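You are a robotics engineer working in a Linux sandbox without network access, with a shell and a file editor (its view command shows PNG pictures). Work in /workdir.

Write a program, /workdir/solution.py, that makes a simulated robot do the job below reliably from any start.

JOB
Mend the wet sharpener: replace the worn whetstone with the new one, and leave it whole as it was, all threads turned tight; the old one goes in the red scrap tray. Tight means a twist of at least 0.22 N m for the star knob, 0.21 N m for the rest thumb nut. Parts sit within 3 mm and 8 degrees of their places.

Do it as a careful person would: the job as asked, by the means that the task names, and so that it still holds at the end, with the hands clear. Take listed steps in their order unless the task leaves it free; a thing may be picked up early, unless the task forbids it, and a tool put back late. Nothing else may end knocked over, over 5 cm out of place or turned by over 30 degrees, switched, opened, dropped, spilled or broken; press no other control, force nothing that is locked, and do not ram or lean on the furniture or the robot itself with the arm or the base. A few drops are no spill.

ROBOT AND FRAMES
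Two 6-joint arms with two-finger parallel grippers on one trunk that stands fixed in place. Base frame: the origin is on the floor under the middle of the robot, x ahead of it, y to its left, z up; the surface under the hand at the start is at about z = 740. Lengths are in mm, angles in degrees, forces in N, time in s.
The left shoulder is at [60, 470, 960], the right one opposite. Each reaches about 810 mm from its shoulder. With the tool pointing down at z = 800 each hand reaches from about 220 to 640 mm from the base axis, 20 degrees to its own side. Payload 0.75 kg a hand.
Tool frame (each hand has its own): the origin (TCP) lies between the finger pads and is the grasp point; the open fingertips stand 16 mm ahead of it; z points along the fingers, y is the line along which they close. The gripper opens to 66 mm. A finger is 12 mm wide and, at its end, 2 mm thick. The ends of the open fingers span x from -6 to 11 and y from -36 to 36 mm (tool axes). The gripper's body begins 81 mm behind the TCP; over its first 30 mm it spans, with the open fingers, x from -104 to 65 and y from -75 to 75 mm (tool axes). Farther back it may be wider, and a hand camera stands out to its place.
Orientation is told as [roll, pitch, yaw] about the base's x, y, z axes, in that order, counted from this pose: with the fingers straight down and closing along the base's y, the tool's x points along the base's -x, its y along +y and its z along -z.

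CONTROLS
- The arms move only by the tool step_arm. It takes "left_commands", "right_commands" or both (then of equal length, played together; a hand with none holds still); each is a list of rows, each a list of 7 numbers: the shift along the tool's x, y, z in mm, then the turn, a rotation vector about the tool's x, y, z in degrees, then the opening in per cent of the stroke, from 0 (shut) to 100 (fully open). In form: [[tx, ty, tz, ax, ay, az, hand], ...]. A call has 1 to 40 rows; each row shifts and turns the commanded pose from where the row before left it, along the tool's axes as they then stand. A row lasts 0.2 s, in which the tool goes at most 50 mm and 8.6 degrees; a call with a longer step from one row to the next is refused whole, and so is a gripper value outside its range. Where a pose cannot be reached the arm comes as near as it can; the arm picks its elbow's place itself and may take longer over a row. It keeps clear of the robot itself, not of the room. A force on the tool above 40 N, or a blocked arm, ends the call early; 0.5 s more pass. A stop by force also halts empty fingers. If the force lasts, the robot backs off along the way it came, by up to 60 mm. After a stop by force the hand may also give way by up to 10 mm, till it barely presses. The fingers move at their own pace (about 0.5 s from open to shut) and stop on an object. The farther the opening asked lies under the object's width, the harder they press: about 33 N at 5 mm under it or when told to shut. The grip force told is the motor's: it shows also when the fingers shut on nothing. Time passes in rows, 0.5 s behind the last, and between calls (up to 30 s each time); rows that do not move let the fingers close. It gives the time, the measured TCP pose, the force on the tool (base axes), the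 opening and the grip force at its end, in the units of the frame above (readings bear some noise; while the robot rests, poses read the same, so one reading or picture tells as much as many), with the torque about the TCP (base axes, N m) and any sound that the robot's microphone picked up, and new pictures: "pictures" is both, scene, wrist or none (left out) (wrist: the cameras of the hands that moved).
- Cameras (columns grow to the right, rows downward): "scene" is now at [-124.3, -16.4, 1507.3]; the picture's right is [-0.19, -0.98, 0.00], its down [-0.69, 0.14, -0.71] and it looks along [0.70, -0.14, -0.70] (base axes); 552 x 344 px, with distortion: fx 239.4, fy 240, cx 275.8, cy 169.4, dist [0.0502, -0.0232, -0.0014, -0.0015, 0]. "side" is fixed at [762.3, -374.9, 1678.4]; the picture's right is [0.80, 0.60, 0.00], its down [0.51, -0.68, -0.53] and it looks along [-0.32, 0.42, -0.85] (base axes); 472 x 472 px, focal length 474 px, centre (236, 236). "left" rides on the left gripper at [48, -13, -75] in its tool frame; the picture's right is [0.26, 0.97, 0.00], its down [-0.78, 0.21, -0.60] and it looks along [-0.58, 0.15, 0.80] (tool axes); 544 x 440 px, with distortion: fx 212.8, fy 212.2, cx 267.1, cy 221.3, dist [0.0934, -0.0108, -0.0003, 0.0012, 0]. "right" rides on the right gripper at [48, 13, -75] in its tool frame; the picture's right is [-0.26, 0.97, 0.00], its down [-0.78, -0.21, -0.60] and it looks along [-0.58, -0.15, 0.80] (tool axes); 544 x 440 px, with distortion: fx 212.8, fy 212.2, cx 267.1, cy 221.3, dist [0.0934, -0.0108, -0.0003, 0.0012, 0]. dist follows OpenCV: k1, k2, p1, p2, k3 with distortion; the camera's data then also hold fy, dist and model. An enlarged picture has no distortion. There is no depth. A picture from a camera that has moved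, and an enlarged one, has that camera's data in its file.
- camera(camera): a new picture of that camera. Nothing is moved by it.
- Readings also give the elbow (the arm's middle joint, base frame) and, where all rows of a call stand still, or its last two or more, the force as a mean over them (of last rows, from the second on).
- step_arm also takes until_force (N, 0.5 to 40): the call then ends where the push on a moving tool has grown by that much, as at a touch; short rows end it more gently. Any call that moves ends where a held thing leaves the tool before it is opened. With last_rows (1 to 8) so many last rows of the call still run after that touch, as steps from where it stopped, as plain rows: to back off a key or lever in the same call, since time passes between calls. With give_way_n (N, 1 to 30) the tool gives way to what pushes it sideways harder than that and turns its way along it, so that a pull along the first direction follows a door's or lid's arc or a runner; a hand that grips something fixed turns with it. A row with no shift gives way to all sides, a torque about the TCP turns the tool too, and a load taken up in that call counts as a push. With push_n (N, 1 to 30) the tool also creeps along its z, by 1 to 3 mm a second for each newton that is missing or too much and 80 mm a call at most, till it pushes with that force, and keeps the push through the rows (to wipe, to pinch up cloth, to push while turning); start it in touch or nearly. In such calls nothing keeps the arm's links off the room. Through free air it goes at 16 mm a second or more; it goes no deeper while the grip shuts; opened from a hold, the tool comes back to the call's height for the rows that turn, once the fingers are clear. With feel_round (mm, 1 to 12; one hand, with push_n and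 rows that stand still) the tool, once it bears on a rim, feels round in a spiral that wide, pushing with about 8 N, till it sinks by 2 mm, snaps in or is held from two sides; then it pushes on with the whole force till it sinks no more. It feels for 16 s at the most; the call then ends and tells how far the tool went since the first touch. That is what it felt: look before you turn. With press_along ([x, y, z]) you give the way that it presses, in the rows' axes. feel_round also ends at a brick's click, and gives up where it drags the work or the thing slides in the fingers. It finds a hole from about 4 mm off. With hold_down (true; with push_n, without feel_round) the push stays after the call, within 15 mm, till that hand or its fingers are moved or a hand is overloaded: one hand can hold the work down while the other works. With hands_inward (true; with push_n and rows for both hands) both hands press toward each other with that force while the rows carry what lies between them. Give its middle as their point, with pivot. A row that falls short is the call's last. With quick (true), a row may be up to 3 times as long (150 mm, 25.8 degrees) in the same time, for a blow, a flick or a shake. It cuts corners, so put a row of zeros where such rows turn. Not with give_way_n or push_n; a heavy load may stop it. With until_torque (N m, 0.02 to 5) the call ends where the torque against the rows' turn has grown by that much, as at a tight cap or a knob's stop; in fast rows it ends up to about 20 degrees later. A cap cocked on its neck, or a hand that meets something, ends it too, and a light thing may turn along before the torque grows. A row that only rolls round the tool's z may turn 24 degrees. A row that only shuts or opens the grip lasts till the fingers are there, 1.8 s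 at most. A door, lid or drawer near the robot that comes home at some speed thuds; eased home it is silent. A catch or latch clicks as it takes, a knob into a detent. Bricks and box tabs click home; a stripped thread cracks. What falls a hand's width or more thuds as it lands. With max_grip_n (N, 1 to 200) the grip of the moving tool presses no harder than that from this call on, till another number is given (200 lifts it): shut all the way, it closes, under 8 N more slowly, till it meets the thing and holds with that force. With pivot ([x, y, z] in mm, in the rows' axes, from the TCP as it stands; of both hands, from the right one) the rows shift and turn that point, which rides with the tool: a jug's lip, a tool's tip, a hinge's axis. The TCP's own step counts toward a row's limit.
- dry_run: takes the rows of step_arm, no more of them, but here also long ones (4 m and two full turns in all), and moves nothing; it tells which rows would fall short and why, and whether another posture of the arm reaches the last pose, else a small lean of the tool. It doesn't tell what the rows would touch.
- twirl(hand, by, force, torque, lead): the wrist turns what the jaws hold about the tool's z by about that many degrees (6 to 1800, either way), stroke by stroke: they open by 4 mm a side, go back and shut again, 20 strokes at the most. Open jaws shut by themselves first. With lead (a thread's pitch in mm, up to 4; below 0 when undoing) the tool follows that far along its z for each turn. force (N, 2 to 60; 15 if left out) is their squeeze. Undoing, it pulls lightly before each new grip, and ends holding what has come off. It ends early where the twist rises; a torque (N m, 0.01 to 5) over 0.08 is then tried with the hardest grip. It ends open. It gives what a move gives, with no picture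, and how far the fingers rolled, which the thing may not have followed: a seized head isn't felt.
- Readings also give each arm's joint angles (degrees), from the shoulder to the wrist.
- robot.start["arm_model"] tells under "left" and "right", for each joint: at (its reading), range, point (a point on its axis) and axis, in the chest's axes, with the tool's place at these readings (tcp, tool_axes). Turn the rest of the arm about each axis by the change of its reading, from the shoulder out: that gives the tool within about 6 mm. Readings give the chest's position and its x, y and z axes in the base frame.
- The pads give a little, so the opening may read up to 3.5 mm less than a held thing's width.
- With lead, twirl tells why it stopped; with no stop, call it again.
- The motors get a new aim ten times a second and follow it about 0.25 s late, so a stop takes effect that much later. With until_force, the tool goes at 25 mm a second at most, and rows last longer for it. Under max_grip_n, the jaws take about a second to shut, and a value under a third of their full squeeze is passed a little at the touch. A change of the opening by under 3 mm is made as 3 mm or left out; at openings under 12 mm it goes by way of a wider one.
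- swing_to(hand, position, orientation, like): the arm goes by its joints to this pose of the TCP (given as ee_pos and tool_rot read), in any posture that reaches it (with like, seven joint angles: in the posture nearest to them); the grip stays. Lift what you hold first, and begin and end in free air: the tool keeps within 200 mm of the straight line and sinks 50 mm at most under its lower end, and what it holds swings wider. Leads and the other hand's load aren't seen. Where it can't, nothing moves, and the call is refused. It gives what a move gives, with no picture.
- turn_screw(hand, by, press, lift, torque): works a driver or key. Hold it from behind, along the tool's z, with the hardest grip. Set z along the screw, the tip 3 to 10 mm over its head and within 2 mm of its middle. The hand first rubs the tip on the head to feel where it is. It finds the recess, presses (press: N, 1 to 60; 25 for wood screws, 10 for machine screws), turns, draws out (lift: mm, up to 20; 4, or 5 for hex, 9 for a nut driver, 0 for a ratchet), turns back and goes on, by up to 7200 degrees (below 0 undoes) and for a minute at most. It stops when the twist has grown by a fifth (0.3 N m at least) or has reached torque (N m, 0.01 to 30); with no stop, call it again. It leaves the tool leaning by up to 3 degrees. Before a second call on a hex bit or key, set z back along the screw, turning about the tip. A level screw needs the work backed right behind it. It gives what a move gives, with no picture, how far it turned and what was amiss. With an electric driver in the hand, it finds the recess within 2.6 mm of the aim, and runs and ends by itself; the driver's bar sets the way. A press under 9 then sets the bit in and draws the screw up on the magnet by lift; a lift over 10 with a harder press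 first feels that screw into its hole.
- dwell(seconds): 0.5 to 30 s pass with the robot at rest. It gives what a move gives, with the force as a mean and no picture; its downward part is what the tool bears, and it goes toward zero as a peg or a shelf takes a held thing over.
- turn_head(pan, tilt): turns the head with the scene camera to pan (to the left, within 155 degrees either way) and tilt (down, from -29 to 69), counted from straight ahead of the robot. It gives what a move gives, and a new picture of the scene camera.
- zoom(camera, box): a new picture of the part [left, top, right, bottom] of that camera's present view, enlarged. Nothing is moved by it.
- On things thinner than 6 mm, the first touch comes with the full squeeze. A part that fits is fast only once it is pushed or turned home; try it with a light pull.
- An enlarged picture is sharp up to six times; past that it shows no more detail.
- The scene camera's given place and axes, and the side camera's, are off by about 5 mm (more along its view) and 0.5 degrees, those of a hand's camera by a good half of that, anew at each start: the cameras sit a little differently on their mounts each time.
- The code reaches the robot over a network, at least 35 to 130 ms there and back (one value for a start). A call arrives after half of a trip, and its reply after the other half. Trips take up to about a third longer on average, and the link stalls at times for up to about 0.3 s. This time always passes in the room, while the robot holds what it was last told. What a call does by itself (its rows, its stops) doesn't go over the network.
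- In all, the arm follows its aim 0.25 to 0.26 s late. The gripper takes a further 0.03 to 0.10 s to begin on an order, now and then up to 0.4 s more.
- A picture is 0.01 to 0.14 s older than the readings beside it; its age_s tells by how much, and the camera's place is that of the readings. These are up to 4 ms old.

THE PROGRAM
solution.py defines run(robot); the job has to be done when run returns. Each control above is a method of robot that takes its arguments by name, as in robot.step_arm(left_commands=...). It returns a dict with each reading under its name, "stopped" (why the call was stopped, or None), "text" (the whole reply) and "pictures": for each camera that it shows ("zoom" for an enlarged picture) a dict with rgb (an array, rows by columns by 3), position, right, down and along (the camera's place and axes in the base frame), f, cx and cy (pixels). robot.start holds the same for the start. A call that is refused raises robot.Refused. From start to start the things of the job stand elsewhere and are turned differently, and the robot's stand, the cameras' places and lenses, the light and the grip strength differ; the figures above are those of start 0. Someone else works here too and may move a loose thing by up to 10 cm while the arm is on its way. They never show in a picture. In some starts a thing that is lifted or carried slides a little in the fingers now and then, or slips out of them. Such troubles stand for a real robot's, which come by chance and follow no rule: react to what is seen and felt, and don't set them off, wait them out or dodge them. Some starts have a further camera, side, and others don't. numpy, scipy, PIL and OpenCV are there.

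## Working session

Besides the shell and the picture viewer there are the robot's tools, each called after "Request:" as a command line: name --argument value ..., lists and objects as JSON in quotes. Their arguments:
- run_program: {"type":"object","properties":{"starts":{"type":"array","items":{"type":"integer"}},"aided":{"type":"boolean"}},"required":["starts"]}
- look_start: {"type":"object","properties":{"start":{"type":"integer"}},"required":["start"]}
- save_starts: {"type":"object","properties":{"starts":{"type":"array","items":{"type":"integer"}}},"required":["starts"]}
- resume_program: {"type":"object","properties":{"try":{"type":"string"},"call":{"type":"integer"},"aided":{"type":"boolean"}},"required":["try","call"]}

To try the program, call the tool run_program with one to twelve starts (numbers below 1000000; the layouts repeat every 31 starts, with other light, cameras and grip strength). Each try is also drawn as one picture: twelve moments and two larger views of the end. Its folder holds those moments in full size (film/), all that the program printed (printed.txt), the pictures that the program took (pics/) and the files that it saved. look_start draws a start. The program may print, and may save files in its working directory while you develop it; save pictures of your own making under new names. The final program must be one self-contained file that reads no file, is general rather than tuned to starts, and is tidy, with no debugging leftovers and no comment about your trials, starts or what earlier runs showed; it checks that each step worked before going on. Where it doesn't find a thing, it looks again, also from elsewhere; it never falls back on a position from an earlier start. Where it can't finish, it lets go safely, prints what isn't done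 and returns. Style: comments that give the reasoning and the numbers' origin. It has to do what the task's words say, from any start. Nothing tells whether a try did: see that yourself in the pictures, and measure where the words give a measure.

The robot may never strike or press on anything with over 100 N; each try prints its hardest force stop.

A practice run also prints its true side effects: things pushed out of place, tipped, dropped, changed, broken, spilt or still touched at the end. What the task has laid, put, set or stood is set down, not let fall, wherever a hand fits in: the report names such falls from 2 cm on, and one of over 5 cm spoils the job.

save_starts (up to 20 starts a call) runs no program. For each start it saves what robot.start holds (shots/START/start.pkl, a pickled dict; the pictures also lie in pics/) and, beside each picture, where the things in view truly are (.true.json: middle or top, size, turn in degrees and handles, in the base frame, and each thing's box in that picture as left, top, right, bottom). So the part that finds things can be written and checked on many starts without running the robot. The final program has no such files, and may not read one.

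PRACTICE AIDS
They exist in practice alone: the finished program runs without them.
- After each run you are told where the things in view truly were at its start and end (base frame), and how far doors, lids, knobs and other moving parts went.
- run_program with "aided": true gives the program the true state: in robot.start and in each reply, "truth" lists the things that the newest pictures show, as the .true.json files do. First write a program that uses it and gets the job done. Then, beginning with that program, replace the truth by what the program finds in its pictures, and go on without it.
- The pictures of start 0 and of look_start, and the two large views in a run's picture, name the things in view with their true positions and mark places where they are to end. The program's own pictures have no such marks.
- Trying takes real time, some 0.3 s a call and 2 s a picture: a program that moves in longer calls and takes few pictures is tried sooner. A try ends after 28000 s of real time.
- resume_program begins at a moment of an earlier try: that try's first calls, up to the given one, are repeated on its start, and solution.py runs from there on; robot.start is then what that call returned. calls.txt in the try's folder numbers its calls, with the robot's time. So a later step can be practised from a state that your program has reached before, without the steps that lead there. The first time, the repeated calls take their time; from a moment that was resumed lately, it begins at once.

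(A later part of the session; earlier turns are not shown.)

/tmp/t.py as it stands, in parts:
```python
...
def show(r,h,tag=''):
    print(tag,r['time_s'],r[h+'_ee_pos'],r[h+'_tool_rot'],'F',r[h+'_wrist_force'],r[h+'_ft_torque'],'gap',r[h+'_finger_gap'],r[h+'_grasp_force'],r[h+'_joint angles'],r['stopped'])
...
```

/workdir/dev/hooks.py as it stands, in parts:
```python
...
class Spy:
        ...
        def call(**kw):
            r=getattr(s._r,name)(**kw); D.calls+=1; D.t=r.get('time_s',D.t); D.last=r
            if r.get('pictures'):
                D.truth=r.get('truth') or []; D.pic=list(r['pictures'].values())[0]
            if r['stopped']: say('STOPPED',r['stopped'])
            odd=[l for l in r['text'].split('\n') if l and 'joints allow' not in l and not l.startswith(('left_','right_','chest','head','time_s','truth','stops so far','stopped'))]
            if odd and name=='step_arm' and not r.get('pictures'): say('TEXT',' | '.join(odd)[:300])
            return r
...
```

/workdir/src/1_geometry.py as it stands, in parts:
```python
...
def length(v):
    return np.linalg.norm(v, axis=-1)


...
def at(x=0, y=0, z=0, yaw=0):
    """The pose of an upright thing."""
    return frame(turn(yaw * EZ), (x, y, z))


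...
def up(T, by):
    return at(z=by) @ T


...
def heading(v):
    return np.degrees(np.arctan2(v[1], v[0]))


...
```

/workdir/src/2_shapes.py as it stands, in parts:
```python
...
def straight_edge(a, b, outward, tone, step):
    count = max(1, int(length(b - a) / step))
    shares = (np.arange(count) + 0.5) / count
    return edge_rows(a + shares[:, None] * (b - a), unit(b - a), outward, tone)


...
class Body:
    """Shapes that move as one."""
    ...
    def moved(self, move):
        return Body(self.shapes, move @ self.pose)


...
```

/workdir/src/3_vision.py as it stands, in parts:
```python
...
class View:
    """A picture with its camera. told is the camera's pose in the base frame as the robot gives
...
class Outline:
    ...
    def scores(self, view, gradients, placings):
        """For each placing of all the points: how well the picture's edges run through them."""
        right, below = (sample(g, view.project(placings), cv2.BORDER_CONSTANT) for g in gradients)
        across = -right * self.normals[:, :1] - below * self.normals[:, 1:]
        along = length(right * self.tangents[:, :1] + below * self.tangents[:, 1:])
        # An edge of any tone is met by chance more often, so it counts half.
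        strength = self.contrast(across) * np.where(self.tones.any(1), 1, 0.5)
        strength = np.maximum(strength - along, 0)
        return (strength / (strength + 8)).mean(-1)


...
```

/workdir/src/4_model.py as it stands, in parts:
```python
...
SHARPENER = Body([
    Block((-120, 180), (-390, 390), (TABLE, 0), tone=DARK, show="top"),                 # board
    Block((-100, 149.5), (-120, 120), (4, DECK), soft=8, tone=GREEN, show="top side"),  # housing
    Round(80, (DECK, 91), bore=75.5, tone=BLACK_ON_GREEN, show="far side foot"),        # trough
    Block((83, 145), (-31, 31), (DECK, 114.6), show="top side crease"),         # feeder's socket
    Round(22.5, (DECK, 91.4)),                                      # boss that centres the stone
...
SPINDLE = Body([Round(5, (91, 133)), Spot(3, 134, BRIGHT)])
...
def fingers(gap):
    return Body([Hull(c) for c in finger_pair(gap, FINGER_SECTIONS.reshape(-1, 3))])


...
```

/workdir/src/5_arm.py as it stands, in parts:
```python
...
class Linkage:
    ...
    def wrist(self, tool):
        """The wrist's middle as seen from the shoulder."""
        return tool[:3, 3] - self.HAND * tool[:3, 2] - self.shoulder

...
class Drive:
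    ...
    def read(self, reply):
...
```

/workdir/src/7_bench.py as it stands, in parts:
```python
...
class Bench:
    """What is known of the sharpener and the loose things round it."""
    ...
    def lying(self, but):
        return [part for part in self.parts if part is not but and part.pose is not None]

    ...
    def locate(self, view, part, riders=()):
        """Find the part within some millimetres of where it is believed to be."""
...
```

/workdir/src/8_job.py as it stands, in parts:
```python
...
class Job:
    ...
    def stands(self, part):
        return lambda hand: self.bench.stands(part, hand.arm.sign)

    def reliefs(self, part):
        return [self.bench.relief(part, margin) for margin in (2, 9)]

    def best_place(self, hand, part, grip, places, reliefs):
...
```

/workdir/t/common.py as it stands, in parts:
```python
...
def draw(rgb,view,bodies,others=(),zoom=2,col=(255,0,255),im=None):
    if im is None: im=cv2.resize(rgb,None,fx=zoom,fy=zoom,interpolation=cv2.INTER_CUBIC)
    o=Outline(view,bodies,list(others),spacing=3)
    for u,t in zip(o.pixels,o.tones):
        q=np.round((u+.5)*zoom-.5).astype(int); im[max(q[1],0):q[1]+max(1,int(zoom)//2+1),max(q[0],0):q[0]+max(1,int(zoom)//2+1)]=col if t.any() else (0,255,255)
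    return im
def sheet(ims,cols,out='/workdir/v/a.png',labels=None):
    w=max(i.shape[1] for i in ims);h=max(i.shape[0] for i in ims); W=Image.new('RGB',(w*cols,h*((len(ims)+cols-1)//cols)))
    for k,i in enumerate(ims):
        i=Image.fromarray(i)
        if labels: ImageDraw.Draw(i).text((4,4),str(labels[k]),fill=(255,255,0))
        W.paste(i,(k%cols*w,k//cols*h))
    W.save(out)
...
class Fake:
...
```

```bash
cd /workdir && cut -c1-230 runs/026_start0/printed.txt | head -150
```

```text
   0 ===== 0 find the sharpener t 0 wall 0
   4 ===== 1 find the scrap tray t 14.6 wall 15
   6   seen scrap tray 1.0 68 [  71.03 -275.19    0.65] no truth
   6 ===== 2 find the new stone t 14.6 wall 34
   8   seen new stone 0.99 161 [ 85.84 276.01  11.5 ] err [ 0.8  1.  -0.5] yaw -0.0/0.0 tilt 0.4/0
   8 ===== 3 calibrate the left hand t 14.6 wall 41
   9   travel [-80. 100. 235.] tilt 0 yaw -35 miss [-1.46 -2.87 -0.39 -0.1  -0.32 -0.27] bias [-0.1  -0.18  0.16  0.05  0.04 -0.11] play [ 0.04 -0.02  0.01 -0.02  0.01  0.  ]
  10   fingers 0.98 102 [-2.98 -1.28 -0.43 -0.22 -0.15 -0.02]
  10   look l 0.82 551 innov [ 2.3   8.66 -1.46 -2.41  0.32 -0.89] at [-79.  94. 227.]
  11   travel [-90.  20. 220.] tilt 0 yaw 25 miss [ 0.9  -1.73  0.13 -0.15 -0.11  0.17] bias [-0.1  -0.28  0.23  0.06  0.06 -0.18] play [ 0.04 -0.01  0.01 -0.02 -0.01  0.01]
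  12   look l 0.87 591 innov [ 0.78 -0.06  1.26  0.69  0.43  0.03] at [-93.  21. 208.]
  13   travel [-10. 140. 215.] tilt 0 yaw -90 miss [ 0.21 -0.54  0.33 -0.28 -0.16 -0.23] bias [-0.09 -0.26  0.25  0.07  0.12 -0.01] play [ 0.04  0.    0.01 -0.02  0.02  0.05]
  14   look l 0.88 766 innov [-2.15  1.18 -0.02  0.38 -0.02  0.05] at [ -8. 141. 203.]
  14 ===== 4 calibrate the right hand t 46.1 wall 59
  15   travel [-158.  496.  289.] tilt 3 yaw 1 miss [-0.76  0.3  -0.08 -0.17  0.09  0.  ] bias [ 0.02 -0.34  0.26  0.04  0.1   0.08] play [ 0.04  0.    0.01 -0.05  0.04  0.02]
  16   travel [ -80. -100.  235.] tilt 0 yaw 35 miss [-0.58  1.84 -0.11  0.42 -0.49 -0.1 ] bias [-0.02 -0.07  0.09 -0.03  0.28 -0.25] play [ 0.   -0.03 -0.01 -0.03 -0.06  0.01]
  17   fingers 0.99 97 [ 1.24  1.77 -5.02  0.    0.04 -0.02]
  17   look r 0.84 504 innov [-0.49  8.25 -5.1  -0.84 -1.15 -1.8 ] at [ -79. -118.  228.]
  18   travel [-90. -20. 220.] tilt 0 yaw -25 miss [ 1.09  0.45  0.44  0.08 -0.19 -0.08] bias [-0.01 -0.09  0.08 -0.01  0.3  -0.26] play [ 0.   -0.03 -0.01 -0.03 -0.07  0.01]
  19   look r 0.85 589 innov [-0.44  0.68  0.03 -0.08 -0.48 -0.06] at [-92. -20. 202.]
  20   travel [ -10. -140.  215.] tilt 0 yaw 90 miss [-0.03  0.04  0.91  0.03  0.03  0.18] bias [-0.02 -0.05  0.12 -0.    0.23 -0.17] play [ 0.01 -0.03 -0.02 -0.05 -0.09  0.04]
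  21   look r 0.81 675 innov [-1.85 -1.36  0.07 -0.09 -0.24 -0.03] at [  -9. -141.  201.]
  21 ===== 5 take off the drip feeder t 69.9 wall 83
  22   travel [-153. -588.  289.] tilt 2 yaw 0 miss [-1.69  0.8   0.14  0.29  0.18 -0.04] bias [ 0.04 -0.06  0.09 -0.06  0.15 -0.1 ] play [ 0.   -0.03 -0.02 -0.06 -0.06  0.03]
  23   travel [108.   0. 241.] tilt 24 yaw 180 miss [-1.08 -0.25 -2.7   0.17  0.45  0.04] bias [-0.01 -0.36  0.2   0.02  0.11  0.06] play [ 0.05  0.01  0.   -0.08  0.03  0.02]
  24   look l 0.85 782 innov [-1.26  1.43  0.22 -0.09 -0.13  0.21] at [117.  -2. 235.]
  24   seen drip feeder 1.0 79 [113.81   0.01 102.97] err [-0.1  0.1  0.2] yaw -0.1/0.0 tilt 0.2/0
  27   settle 3 tol 1.5 [-2.8   1.63 -9.29] -> [ 0.13 -0.94  0.09  0.02  0.18 -0.18]
  35   slide True 68:(-1.0,0.5,-0.9) 57:(1.1,-1.5,2.2) 46:(-1.0,0.6,0.1) 36:(0.6,-0.4,0.3) 25:(0.7,-0.2,3.4) 15:(1.1,-0.7,4.1) 4:(1.5,-1.1,3.7) rot [-0.53 -0.56  0.27] F [-1.7, 3.2, -0.2]
  36   look l 0.79 829 innov [ 0.09 -0.12 -0.42 -0.08 -0.05 -0.09] at [113.   2. 148.]
  36   seen drip feeder 0.97 152 [113.24  -0.56 103.3 ] err [-0.3 -0.2  0.7] yaw -0.2/0.0 tilt 0.9/0
  41   settle 5 tol 0.9 [ 0.52 -2.16 -0.44] -> [ 0.21 -0.46  0.55  0.06  0.16 -0.03]
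  43   took drip feeder 48.9 32.5 [-15.93   0.34  50.27]
  47   slide True 5:(0.1,-0.4,-1.7) 9:(-1.0,0.2,-1.3) 14:(-0.4,0.7,-0.3) 18:(-2.0,-0.3,-0.8) rot [0.11 0.28 0.13] F [2.6, -3.7, -0.1]
  49   travel [-90. 354.  66.] tilt 24 yaw -90 miss [ 1.75  0.4  -1.72 -0.19 -0.   -0.06] bias [ 0.03 -0.45  0.11 -0.1   0.18 -0.24] play [ 0.03  0.02 -0.04 -0.1   0.09 -0.06]
  50   look l 1.0 41 innov [-0.95 -0.61 -0.16 -0.01  0.33  0.05] at [-91. 360.  15.]
  50   held drip feeder 0.96 141 [ 0.4   0.24  0.26 -0.3  -0.68 -0.13] err [ 0.1 -0.3  0.5] yaw 90.0/90.0 tilt 0.5/0
  51   settle 1 tol 1.5 [  0.76  -0.46 -10.25] -> [ 0.73 -0.25 -0.17  0.17 -0.09 -0.17]
  53   slide True 1:(1.4,-0.8,-0.2) -2:(0.6,-1.1,-3.0) rot [-0.35 -0.16  0.07] F [-3.7, 1.5, 12.6]
  58   slide True 6:(0.7,-0.5,2.1) 84:(-0.5,-1.4,1.8) rot [-0.19 -0.14  0.04] F [0.8, -1.0, -2.2]
  59   look l 0.9 65 innov [ 0.02 -0.34  0.52  0.03 -0.01  0.11] at [-90. 360. 127.]
  59   seen drip feeder 1.0 80 [-90.45 360.86  -0.13] err [ 0.4 -0.8  0.2] yaw 89.8/90.0 tilt 0.5/0
  59 ===== 6 take off the left thumb nut t 142.2 wall 156
  60   travel [-47.  95. 170.] tilt 0 yaw -54 miss [ 0.13 -1.59  2.22 -0.31 -0.35 -0.18] bias [-0.08 -0.35  0.18 -0.07  0.17 -0.28] play [ 0.05  0.03 -0.02 -0.1   0.07 -0.06]
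  61   look l 0.88 552 innov [ 0.36  0.14 -0.36 -0.12  0.04  0.19] at [-49.  98. 157.]
  61   seen left thumb nut 0.92 45 [-46.95  95.43 121.45] err [0.1 0.4 0.5] yaw 0.0/0.0 tilt 0.1/0
  62   settle 1 tol 1.5 [ 0.76 -1.55 -2.01] -> [-0.48 -0.13  0.72  0.13  0.06 -0.14]
  64   slide True 13:(0.2,-0.9,1.2) 2:(-0.2,0.4,0.8) rot [ 0.2   0.08 -0.1 ] F [-0.2, 0.6, 2.6]
  65   look l 0.85 548 innov [ 0.07 -0.23 -0.03 -0.04 -0.09  0.03] at [-48.  97. 132.]
  75   settle 1 tol 1.0 [-0.01  0.69 -1.95] -> [ 0.01  0.9  -0.86  0.38  0.03 -0.23]
  83   settle 4 tol 1.0 [1.1  0.57 2.53] -> [ 0.38 -0.23  1.54 -0.23 -0.24  0.04]
  88   settle 1 tol 1.0 [ 1.58  0.03 -0.56] -> [-0.31 -0.17  0.02  0.05 -0.11  0.17]
  93   settle 1 tol 1.0 [-3.31 -0.29  0.76] -> [ 0.69 -0.45 -0.26 -0.02 -0.09 -0.12]
  99   settle 2 tol 1.0 [ 1.95  0.1  -1.75] -> [ 0.14 -0.38  0.7  -0.15  0.1   0.21]
 106   settle 3 tol 1.0 [-0.12  2.02  0.1 ] -> [ 0.03 -0.16  0.   -0.25 -0.2   0.14]
 113   settle 3 tol 1.0 [-1.69 -0.25 -0.52] -> [-0.19  0.74 -0.09  0.18  0.17  0.23]
 115   slide True 6:(-0.4,0.4,-1.1) 28:(-0.3,-0.1,-2.0) rot [-0.12 -0.16  0.01] F [0.8, -0.1, -1.3]
 116   look l 0.88 498 innov [-0.22 -0.45  0.39  0.   -0.03  0.1 ] at [-48.  97. 161.]
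 116   seen left thumb nut 0.82 41 [-45.94  95.18 128.23] err [0.9 0.1 0.2] yaw -0.0/135.0 tilt 1.5/0
 117   travel [-45.  94. 177.] tilt 0 yaw -45 miss [ 0.99 -0.37  0.93 -0.12 -0.11  0.16] bias [-0.08 -0.24  0.26  0.14 -0.13 -0.32] play [ 0.07  0.05 -0.02 -0.08 -0.01 -0.02]
 118   look l 0.9 488 innov [ 0.27  0.16 -0.1   0.22  0.09 -0.13] at [-47.  96. 166.]
 118   seen left thumb nut 0.86 42 [-46.35  95.5  128.49] err [0.5 0.4 0.5] yaw -0.0/135.0 tilt 1.3/0
 119   settle 1 tol 1.5 [ 1.03 -0.26 -5.17] -> [ 0.87 -0.26  0.46 -0.12 -0.15  0.07]
 121   slide True 13:(0.2,-0.8,0.2) 4:(0.3,-0.4,-1.0) rot [-0.24 -0.26 -0.06] F [-0.4, -0.5, 1.3]
 122   look l 0.91 484 innov [-0.03 -0.2   0.34  0.1   0.   -0.03] at [-48.  97. 143.]
 122   seen left thumb nut 0.85 47 [-45.32  94.79 126.79] err [ 1.5 -0.4 -1.2] yaw -0.0/135.0 tilt 1.9/0
 123   settle 1 tol 0.9 [ 2.24 -1.75 -6.17] -> [ 0.47  0.12 -0.2  -0.13 -0.12  0.27]
 125   took left thumb nut 27.8 33.6 [ 1.68  0.94 21.08]
 129   slide True 4:(0.0,0.0,-1.1) 9:(-0.2,0.4,-1.9) 13:(0.0,-0.1,0.8) 17:(-0.2,0.3,-1.2) rot [ 0.06  0.01 -0.02] F [0.2, 0.1, -2.7]
 131   travel [-92. 197.  35.] tilt 0 yaw 0 miss [-0.38  0.29 -0.23 -0.08 -0.08  0.51] bias [-0.07 -0.29  0.27  0.14  0.03 -0.53] play [ 0.08  0.03 -0.01 -0.09  0.   -0.06]
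 132   look l 0.0 0 innov [0. 0. 0. 0. 0. 0.] at [-95. 198.  14.]
 132   held left thumb nut 0.9 54 [ 0.35 -0.39  0.37  0.13 -0.4   0.  ] err [ 1.   0.8 -1.8] yaw 44.7/181.0 tilt 0.1/0
 134   settle 2 tol 1.5 [ 0.98  0.21 -8.24] -> [-0.75  0.97  0.26  0.14  0.16 -0.03]
 136   slide True 1:(1.3,-0.7,1.2) -2:(0.5,0.5,0.0) rot [ 0.04 -0.23 -0.11] F [-1.2, 0.6, 0.3]
 140   slide True 6:(0.6,-0.3,0.6) 28:(-0.4,0.1,-0.1) rot [-0.18 -0.06 -0.47] F [0.9, 0.1, -1.2]
 141   look l 1.0 14 innov [ 0.    0.09  0.01  0.07  0.   -0.03] at [-94. 196.  37.]
 141   seen left thumb nut 0.9 45 [-96.52 197.15   1.24] err [-0.4  0.2  1.2] yaw 45.1/182.0 tilt 0.9/0
 141 ===== 7 take off the right thumb nut t 272.6 wall 333
 142   travel [-157.  495.  289.] tilt 3 yaw 1 miss [-0.98  0.3  -1.01 -0.06  0.48 -0.05] bias [-0.03 -0.33  0.11  0.16 -0.01 -0.48] play [ 0.08  0.02 -0.05 -0.09  0.02 -0.06]
 143   travel [-47. -95. 170.] tilt 0 yaw 54 miss [-0.48  1.12 -0.32 -0.04 -0.07  0.22] bias [-0.05 -0.13  0.18 -0.04  0.11 -0.05] play [ 0.02 -0.02 -0.01 -0.07 -0.07  0.03]
 144   look r 0.86 526 innov [ 0.64 -0.1   0.94 -0.31 -0.22  0.04] at [-49. -98. 159.]
 144   seen right thumb nut 0.94 45 [-47.08 -95.73 122.14] err [-0.2 -0.7  1.1] yaw 0.0/0.0 tilt 0.6/0
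 145   settle 1 tol 1.5 [ 0.36  1.37 -3.82] -> [ 0.31  0.28 -0.7  -0.07 -0.03 -0.19]
 147   slide True 13:(-0.5,-0.2,-0.1) 2:(-0.1,1.1,1.4) rot [ 0.3  -0.04  0.14] F [1.7, 0.8, 0.1]
 148   look r 0.85 522 innov [ 0.21  0.39 -0.64  0.29  0.08 -0.26] at [-48. -98. 132.]
 156   settle 3 tol 1.0 [ 1.7   0.68 -1.59] -> [ 0.19 -0.19 -0.34 -0.21  0.11  0.07]
 161   settle 1 tol 1.0 [ 0.31  1.41 -1.86] -> [ 0.47 -0.31  0.55 -0.06  0.17  0.11]
 168   settle 3 tol 1.0 [-0.05 -2.77  0.41] -> [ 0.21  0.24 -0.43 -0.14 -0.08  0.32]
 173   settle 1 tol 1.0 [ 2.46  0.46 -1.56] -> [-0.49 -0.13 -0.26 -0.09 -0.11 -0.06]
 181   settle 4 tol 1.0 [-3.53 -1.62 -0.39] -> [-0.32  0.59 -0.14  0.24  0.09 -0.06]
 187   settle 2 tol 1.0 [1.07 1.31 3.2 ] -> [-0.65  0.6  -0.05 -0.04 -0.09  0.25]
 192   settle 1 tol 1.0 [-0.38 -1.26 -1.81] -> [ 0.37 -0.55 -0.93 -0.07 -0.   -0.21]
 194   slide True 6:(0.6,0.6,0.4) 28:(0.8,0.4,1.3) rot [ 0.15 -0.15 -0.1 ] F [-0.8, -0.6, -2.3]
 195   look r 0.86 474 innov [-0.27  0.4   0.82 -0.43 -0.11  0.06] at [-49. -97. 158.]
 195   seen right thumb nut 0.73 36 [-47.64 -96.23 130.09] err [-0.7 -1.3  2.1] yaw 0.0/210.0 tilt 0.6/0
 196   travel [-47. -94. 179.] tilt 0 yaw 60 miss [ 0.02  0.29  0.44 -0.04  0.13  0.09] bias [ 0.01 -0.14  0.3  -0.04 -0.    0.07] play [ 0.04 -0.01  0.03 -0.08 -0.06  0.08]
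 197   look r 0.83 480 innov [ 0.22  0.2   0.14 -0.12  0.15 -0.01] at [-48. -97. 169.]
 197   seen right thumb nut 0.83 40 [-46.97 -96.07 129.14] err [-0.1 -1.1  1.1] yaw -0.0/210.0 tilt 0.9/0
 198   settle 1 tol 1.5 [ 0.57  0.63 -7.58] -> [ 0.55  0.25 -0.33  0.2  -0.24 -0.07]
 200   slide True 13:(0.3,0.2,-0.1) 4:(-0.6,-0.7,-0.9) rot [ 0.03 -0.03 -0.02] F [1.2, 1.1, 1.9]
 201   look r 0.82 469 innov [ 0.11  0.19 -0.59  0.16  0.1  -0.19] at [-46. -95. 144.]
 201   seen right thumb nut 0.93 50 [-46.32 -95.58 127.8 ] err [ 0.5 -0.5 -0.2] yaw 0.0/210.0 tilt 1.2/0
 202   settle 1 tol 0.9 [ 0.07 -0.2  -6.41] -> [ 0.25 -0.49 -0.61  0.12 -0.14 -0.07]
 204   took right thumb nut 27.8 33.2 [ 2.25 -0.92 21.72]
 207   slide False 4:(0.2,-0.0,3.9) rot [ 0.08 -0.06 -0.01] F [0.1, -0.8, -15.9]
Trying to take off the right thumb nut: it does not come free.
 213   travel [-47. -95. 170.] tilt 0 yaw 54 miss [-0.36  0.44  0.44  0.24 -0.04 -0.15] bias [ 0.01 -0.07  0.25 -0.05  0.12  0.01] play [ 0.04 -0.02  0.07 -0.1  -0.    0.08]
 214   look r 0.85 465 innov [-0.16  0.08  0.85 -0.38 -0.13  0.06] at [-48. -98. 158.]
 214   seen right thumb nut 0.76 37 [-46.86 -95.56 128.02] err [ 0.1 -0.6  0. ] yaw -0.1/210.0 tilt 0.6/0
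 215   settle 1 tol 1.5 [ 0.07  1.25 -2.53] -> [-0.13  0.82  1.99  0.11 -0.02 -0.05]
 217   slide True 13:(1.6,-0.2,1.9) 2:(0.4,0.1,-1.0) rot [-0.1   0.18  0.03] F [-0.1, 1.6, 1.0]
 218   look r 0.85 458 innov [-0.1   0.26 -0.35  0.17  0.08 -0.18] at [-49. -98. 134.]
 220   settle 1 tol 1.0 [-0.02  0.14 -2.63] -> [-0.2  -0.82 -0.52 -0.19 -0.    0.05]
 225   settle 1 tol 1.0 [-3.51 -0.41 -0.58] -> [ 0.05  0.96  1.    0.1  -0.06 -0.16]
 227   slide True 6:(-0.2,0.6,-0.7) 28:(-0.3,-0.0,0.3) rot [-0.07  0.07 -0.12] F [0.6, -0.2, -2.3]
 228   look r 0.85 471 innov [-0.06  0.18  0.39 -0.32 -0.14  0.01] at [-48. -97. 159.]
 228   seen right thumb nut 0.71 35 [-47.31 -95.93 129.66] err [-0.4 -1.   1.7] yaw -0.1/136.0 tilt 0.8/0
 229   travel [-46. -94. 179.] tilt 0 yaw 60 miss [-0.64 -0.04 -1.9  -0.09  0.14  0.01] bias [-0.03 -0.07  0.27 -0.03  0.08 -0.05] play [ 0.05 -0.02  0.04 -0.12 -0.01  0.1 ]
 230   look r 0.84 491 innov [ 0.26  0.16 -0.19  0.06  0.12  0.01] at [-47. -96. 170.]
 230   seen right thumb nut 0.79 38 [-46.79 -95.82 128.9 ] err [ 0.1 -0.8  0.9] yaw -0.1/136.0 tilt 1.0/0
 231   settle 1 tol 1.5 [-0.06  0.16 -8.93] -> [-0.12  0.23 -0.76  0.01  0.16 -0.  ]
 233   slide True 13:(-0.1,0.5,2.9) 4:(-0.1,0.2,0.9) rot [-0.12  0.25  0.09] F [0.3, 0.3, 1.5]
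 234   look r 0.81 463 innov [ 0.01  0.06 -0.36  0.27  0.12 -0.16] at [-47. -97. 142.]
 234   seen right thumb nut 0.89 48 [-45.91 -95.13 127.32] err [ 0.9 -0.1 -0.7] yaw -0.1/136.0 tilt 1.3/0
 235   settle 1 tol 0.9 [ 1.09  1.46 -4.66] -> [-0.2   0.01  0.15 -0.07  0.29  0.05]
 237   took right thumb nut 27.0 32.8 [ 2.98 -0.7  20.8 ]
 241   slide True 4:(0.6,0.4,0.7) 8:(0.2,0.4,1.0) 13:(0.1,0.3,-0.1) 17:(0.1,0.3,-0.7) rot [ 0.09 -0.01 -0.01] F [1.2, 0.9, -1.8]
 243   travel [ -93. -235.   35.] tilt 0 yaw 60 miss [ 0.33 -0.12  0.6  -0.31  0.17  0.3 ] bias [-0.07 -0.13  0.34 -0.05 -0.33  0.  ] play [ 0.04 -0.01  0.05 -0.09 -0.03  0.08]
 244   look r 0.0 0 innov [0. 0. 0. 0. 0. 0.] at [ -94. -238.   13.]
 244   held right thumb nut 0.85 39 [ 0.47  0.27 -0.08  0.15  0.83 -0.  ] err [ 1.2 -1.4 -0.5] yaw -0.2/135.0 tilt 0.6/0
 245   settle 1 tol 1.5 [ 0.8   0.47 -8.46] -> [-0.21  0.39  0.79  0.39  0.02  0.24]
 247   slide True 1:(0.3,0.8,0.8) -2:(0.9,-0.3,-0.7) rot [-0.19 -0.04 -0.31] F [-2.6, -4.0, 0.7]
 251   slide True 6:(0.9,0.2,0.2) 28:(0.9,0.1,0.3) rot [ 0.09 -0.33 -0.51] F [-0.4, -0.2, -2.1]
 252   look r 0.9 19 innov [-0.79 -0.24  0.52  0.01  0.13 -0.32] at [ -96. -236.   37.]
 252   seen right thumb nut 0.85 41 [ -96.5  -238.1     2.57] err [-0.3 -2.1  2.6] yaw 0.3/135.0 tilt 1.2/0
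 252 ===== 8 take off the tool rest t 447.5 wall 575
 253   travel [-152. -590.  290.] tilt 2 yaw 0 miss [ 0.64 -0.62  0.24 -0.2  -0.1  -0.69] bias [-0.05 -0.05  0.24 -0.1  -0.12 -0.08] play [ 0.05 -0.01  0.05 -0.06 -0.03  0.1 ]
 254   travel [-47.  -2. 171.] tilt 0 yaw -90 miss [ 2.33  2.06  0.47 -0.08 -0.12  0.03] bias [ 0.18 -0.21  0.04  0.17  0.04 -0.31] play [ 0.06  0.01 -0.06 -0.1   0.03 -0.05]
 255   look l 0.88 661 innov [-0.14  0.81  0.03 -0.3  -0.03 -0.08] at [-49.  -1. 159.]
 255   seen tool rest 0.93 143 [-47.25  -5.99 115.04] err [-0.4 -6.   2.8] yaw -0.0/0.0 tilt 0.9/0 BAD
 256   settle 1 tol 1.5 [ 1.29 -4.53 -2.97] -> [-0.22 -1.18 -0.25 -0.12  0.15 -0.11]
 258   slide True 15:(-0.6,-1.3,-0.2) 4:(-0.2,-1.8,-0.3) rot [-0.35  0.06 -0.08] F [0.0, 0.3, 0.4]
 259   look l 0.86 634 innov [-0.18  0.18 -0.37 -0.13 -0.15 -0.04] at [-47.  -3. 135.]
 259   seen tool rest 0.87 137 [-46.98  -5.99 113.72] err [-0.1 -6.1  1.5] yaw 0.1/0.0 tilt 1.0/0 BAD
 263   settle 4 tol 0.9 [ 0.28 -2.97 -5.8 ] -> [-0.4   0.1   0.    0.09  0.05 -0.05]
 265   took tool rest 5.4 33.2 [ 1.75  0.02 26.99]
 272   slide True 4:(-0.1,-0.5,-0.9) 9:(-0.4,0.1,-1.3) 13:(-0.7,0.5,-3.1) 17:(0.1,-0.3,-1.6) 22:(-0.6,0.2,-1.6) 26:(0.8,-0.7,-1.8) 30:(-0.2,-0.6,-2.1) rot [-0.08  0.09 -0.16] F [-2.4, 4.1, -1.5]
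 274   travel [-38. 273.  41.] tilt 0 yaw -90 miss [-0.99  1.32 -1.56  0.22  0.04  0.41] bias [ 0.17 -0.43  0.14  0.13  0.22 -0.47] play [ 0.07  0.01 -0.05 -0.08  0.   -0.06]
 275   look l 1.0 10 innov [-0.46 -0.03  0.16 -0.01  0.09 -0.02] at [-37. 274.  15.]
 275   held tool rest 0.88 94 [ 0.   -0.05 -0.01 -0.75  0.42  0.06] err [ 0.2 -7.   0.9] yaw -0.2/0.0 tilt 0.8/0 BAD
```

View /workdir/runs/026_start0/film.png

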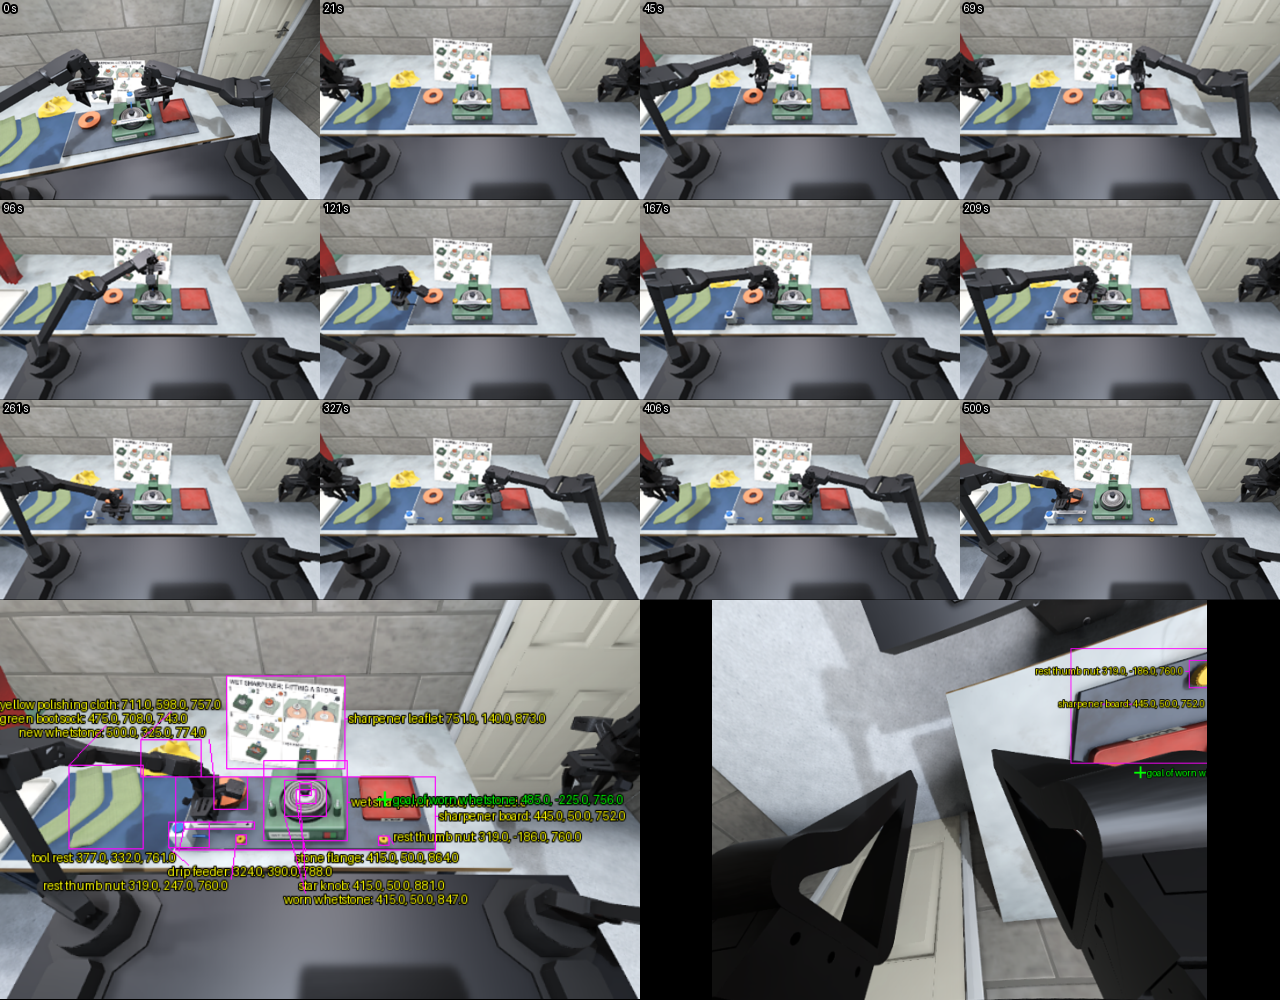

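```bash
cd /workdir && cat >> t/common.py <<'EOF'
def load(run):
    L=pickle.load(open(f'/workdir/runs/{run}/log.pkl','rb'))
    for e in L: e['pic']['rgb']=cv2.imdecode(e['pic']['rgb'],1)
    return L
def scene_of(e):
    """bench, view and riders as they were at a log entry"""
    b=Bench(None)
    for p in b.parts: p.pose,p.untouched=e['parts'][p.name]
    v=View(e['pic']); v.pose=e['pose']; P={p.name:p for p in b.parts}; riders=[]
    if 'tool' in e:
        riders=[fingers(e['gap']).moved(e['tool'])]
        if e['held']: riders.append(Body(P[e['held']].shapes,e['tool']@e.get('inhand2',e['inhand'])))
    return b,v,P,riders
def job_at(run,step):
    s=pickle.load(open(f'/workdir/runs/{run}/ck{step}.pkl','rb')); job=Job(Fake(s['start'])); b=job.bench
    b.__dict__.update(s['bench']); b.scene=View.__new__(View); b.scene.__dict__.update(s['scene'])
    for p,(pose,u) in zip(b.parts,s['parts']): p.pose,p.untouched=pose,u
    for h,(a,d) in zip(job.hands,s['hands']): h.__dict__.update(a); h.drive.__dict__.update(d)
    job.hand=None if s['hand'] is None else job.hands[s['hand']]; return job
EOF
cat > t/show.py <<'EOF'
# show.py RUN call... [--plain] [--zoom Z] [--crop x0,y0,x1,y1]
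exec(open('/workdir/t/common.py').read())
import argparse
ap=argparse.ArgumentParser(); ap.add_argument('items',nargs='+'); ap.add_argument('--plain',action='store_true'); ap.add_argument('--zoom',type=float,default=1.5); ap.add_argument('--crop'); ap.add_argument('--cols',type=int,default=2)
a=ap.parse_args(); ims=[];labels=[]
for it in a.items:
    if 'start' in it: L={e['call']:e for e in load(it)}; run_=it; continue
    e=L[int(it)]; b,v,P,riders=scene_of(e); rgb=e['pic']['rgb']; z=a.zoom
    im=cv2.resize(rgb,None,fx=z,fy=z,interpolation=cv2.INTER_CUBIC)
    if not a.plain:
        for name,pose,ok in e.get('seen',[]): P[name].pose=pose
        held=P.get(e.get('held'))
        im=draw(rgb,v,[SHARPENER,SPINDLE]+b.lying(held)+riders[1:],riders[:1],zoom=z,im=im)
    if a.crop: x0,y0,x1,y1=[int(z*int(c)) for c in a.crop.split(',')]; im=im[y0:y1,x0:x1]
    ims.append(np.ascontiguousarray(im)); labels.append(f'{run_} {it}')
sheet(ims,a.cols,labels=labels)
EOF
python t/show.py 026_start0 255 259 026_start2 260 273
cat > t/a.py <<'EOF'
exec(open('/workdir/t/common.py').read())
job=job_at('026_start5',8); part=job.bench.rest; R=job.reliefs(part)
for p in job.bench.parts: print(p.name,p.pose[:3,3])
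for h in job.hands:
    S=job.bench.stands(part,h.arm.sign); print(h.drive.side,len(S),[(round(p),T[:3,3],round(heading(T[:,0]))) for p,T in S[:3]])
    for g in part.grips:
        print(job.best_place(h,part,g,[(0,part.pose)],R)[0],length(h.wrist(up(part.pose@g,30))),job.best_place(h,part,g,S,R)[0])
EOF
python t/a.py
```

```text
drip feeder [ -88.59 -358.92    0.74]
left thumb nut [ -94.64 -196.19    1.75]
right thumb nut [ -93.61 -237.45    2.26]
tool rest [-47.   0. 113.]
star knob [  0.   0. 119.]
stone flange [  0.   0. 105.]
worn stone [ 0.  0. 85.]
new stone [ 85.5  275.02  11.85]
scrap tray [  71.64 -274.97    0.44]
left 62 [(0, array([-46., 275.,   0.]), 0), (0, array([-46., 275.,   0.]), 180), (3, array([-46., 267.,   0.]), 0)]
inf 731.4191890046384 0.27203522793303236
inf 734.7845029609572 0.27203522793303236
right 62 [(40, array([ -38., -155.,    0.]), 90), (40, array([ -38., -155.,    0.]), -90), (40, array([ -30., -155.,    0.]), 90)]
1.4769721515891794 506.11302416443544 inf
1.883561041775466 503.58323536449956 inf
```

View /workdir/v/a.png

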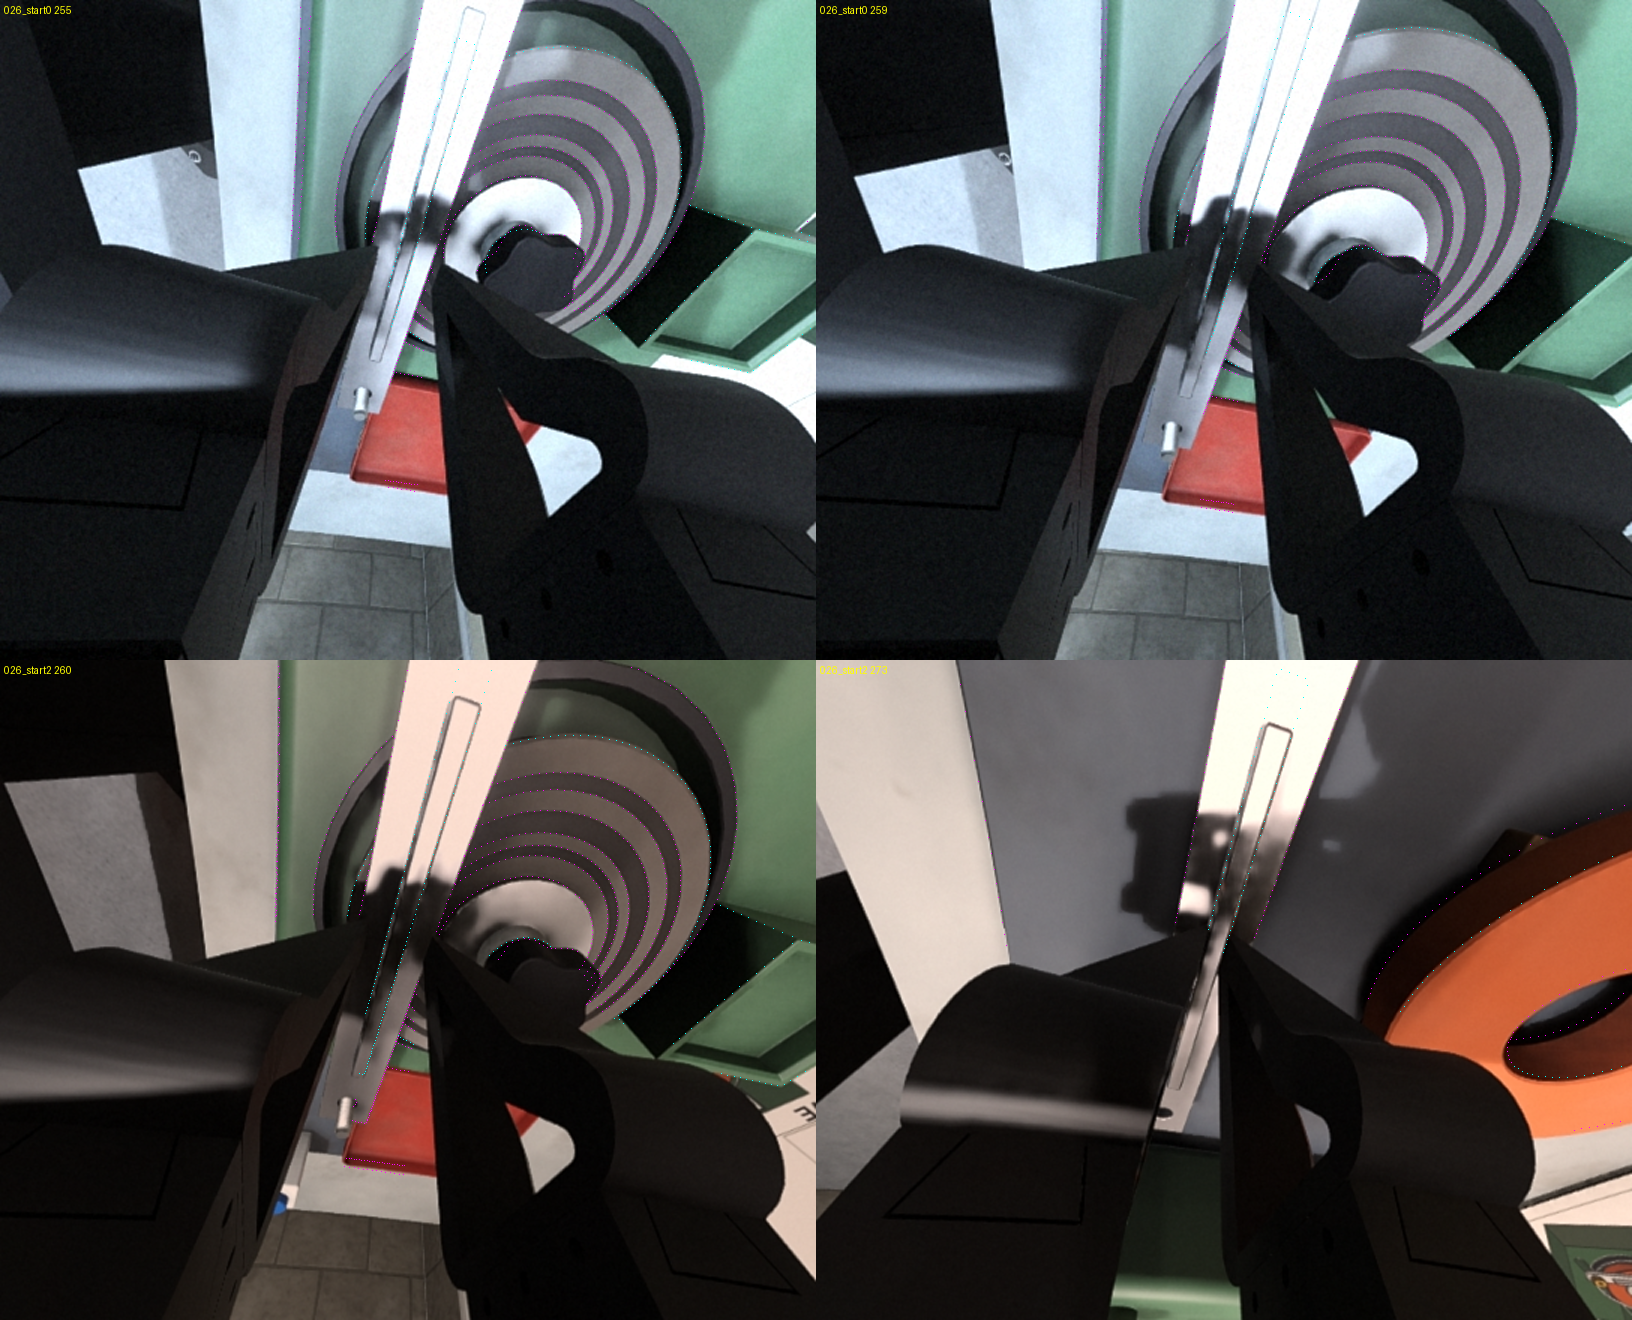

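```bash
cd /workdir && cat > t/sub.py <<'EOF'
def sub(f,a,b,n=1):
    import glob
    f=glob.glob(f'/workdir/src/{f}_*.py')[0] if isinstance(f,int) else f
    s=open(f).read(); assert s.count(a)>=1,(f,a); assert n!=1 or s.count(a)==1,('many',f,a); open(f,'w').write(s.replace(a,b))
EOF
cat > t/rest.py <<'EOF'
exec(open('/workdir/t/common.py').read())
rng=np.random.default_rng(0)
def trial(name,runs):
  for run in runs:
    for e in load(run):
        seen=[s for s in e.get('seen',[]) if s[0]==name]
        if not seen and e.get('held')!=name or 'tool' not in e: continue
        b,v,P,riders=scene_of(e); part=P[name]
        t=[t for t in e['truth'] if t['name']==name][0]; true=at(*(t['centre']-e['origin']-(0,0,9)),t['yaw']+90)
        out=[]
        for dy in (-5,-3,-1,0,1,3,5):
            part.pose=at(rng.normal(),dy,rng.normal())@true; ok=b.locate(v,part,riders[:1]); out.append((part.pose-true)[1,3] if ok else np.nan)
        print(run,e['call'],np.array(out))
runs=sys.argv[1:]
trial('tool rest',runs)
EOF
python t/rest.py 026_start0 026_start2
python - <<'EOF'
exec(open('/workdir/t/sub.py').read())
sub(3,'''        return (strength / (strength + 8)).mean(-1)
''','''        # Edges that run alike say the same, so each direction counts as much as any other.
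        weights = 1 / (np.abs(self.normals @ self.normals.T) ** 16).sum(1)
        return strength / (strength + 8) @ weights / weights.sum()
''')
sub(2,"count = max(1, int(length(b - a) / step))","count = max(4, int(length(b - a) / step))")
EOF
echo; python t/rest.py 026_start0 026_start2
```

```text
026_start0 255 [-9.52 -7.57 -7.07 -6.   -5.04 -3.07 -0.6 ]
026_start0 259 [-6.52 -1.58  0.45  1.51  3.93  2.92  6.39]
026_start0 275 [-5.03 -1.5   0.49  1.5   4.    2.99  8.  ]
026_start0 283 [-6.5  -3.   -1.01 -0.   -3.5   3.    6.49]
026_start2 256 [-0.67 -0.08 -1.79 -0.07 -0.07  1.27 -0.08]
026_start2 260 [-0.13 -0.65 -0.13  2.19  4.7   4.58  9.65]
026_start2 273 [-1.07 -0.92  2.   -1.68 -0.83 -1.11  4.99]
026_start2 284 [-0.01 -0.   -0.01  0.69  0.68  2.62  2.71]

026_start0 255 [-0.34 -0.21 -0.07 -0.24  0.   -3.07 -0.58]
026_start0 259 [-6.52 -1.58  0.45  1.51  3.93  2.92  6.39]
026_start0 275 [-5.03 -1.5   0.49  1.5   4.    2.99  8.  ]
026_start0 283 [-8.   -3.   -1.01 -0.   -3.5   3.    6.49]
026_start2 256 [-0.1  -0.11 -0.1   3.19  3.09  4.14  1.81]
026_start2 260 [-0.15 -0.49 -0.14 -0.13 -0.13 -0.13  3.44]
026_start2 273 [-1.09 -1.7  -1.15 -1.   -0.86 -1.13 -1.15]
026_start2 284 [0.66 0.65 0.65 0.64 0.65 0.66 0.66]
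```

```bash
cd /workdir && python t/show.py 026_start0 275 283 026_start2 256 284 --zoom 1.7
```

```text
(no output)
```

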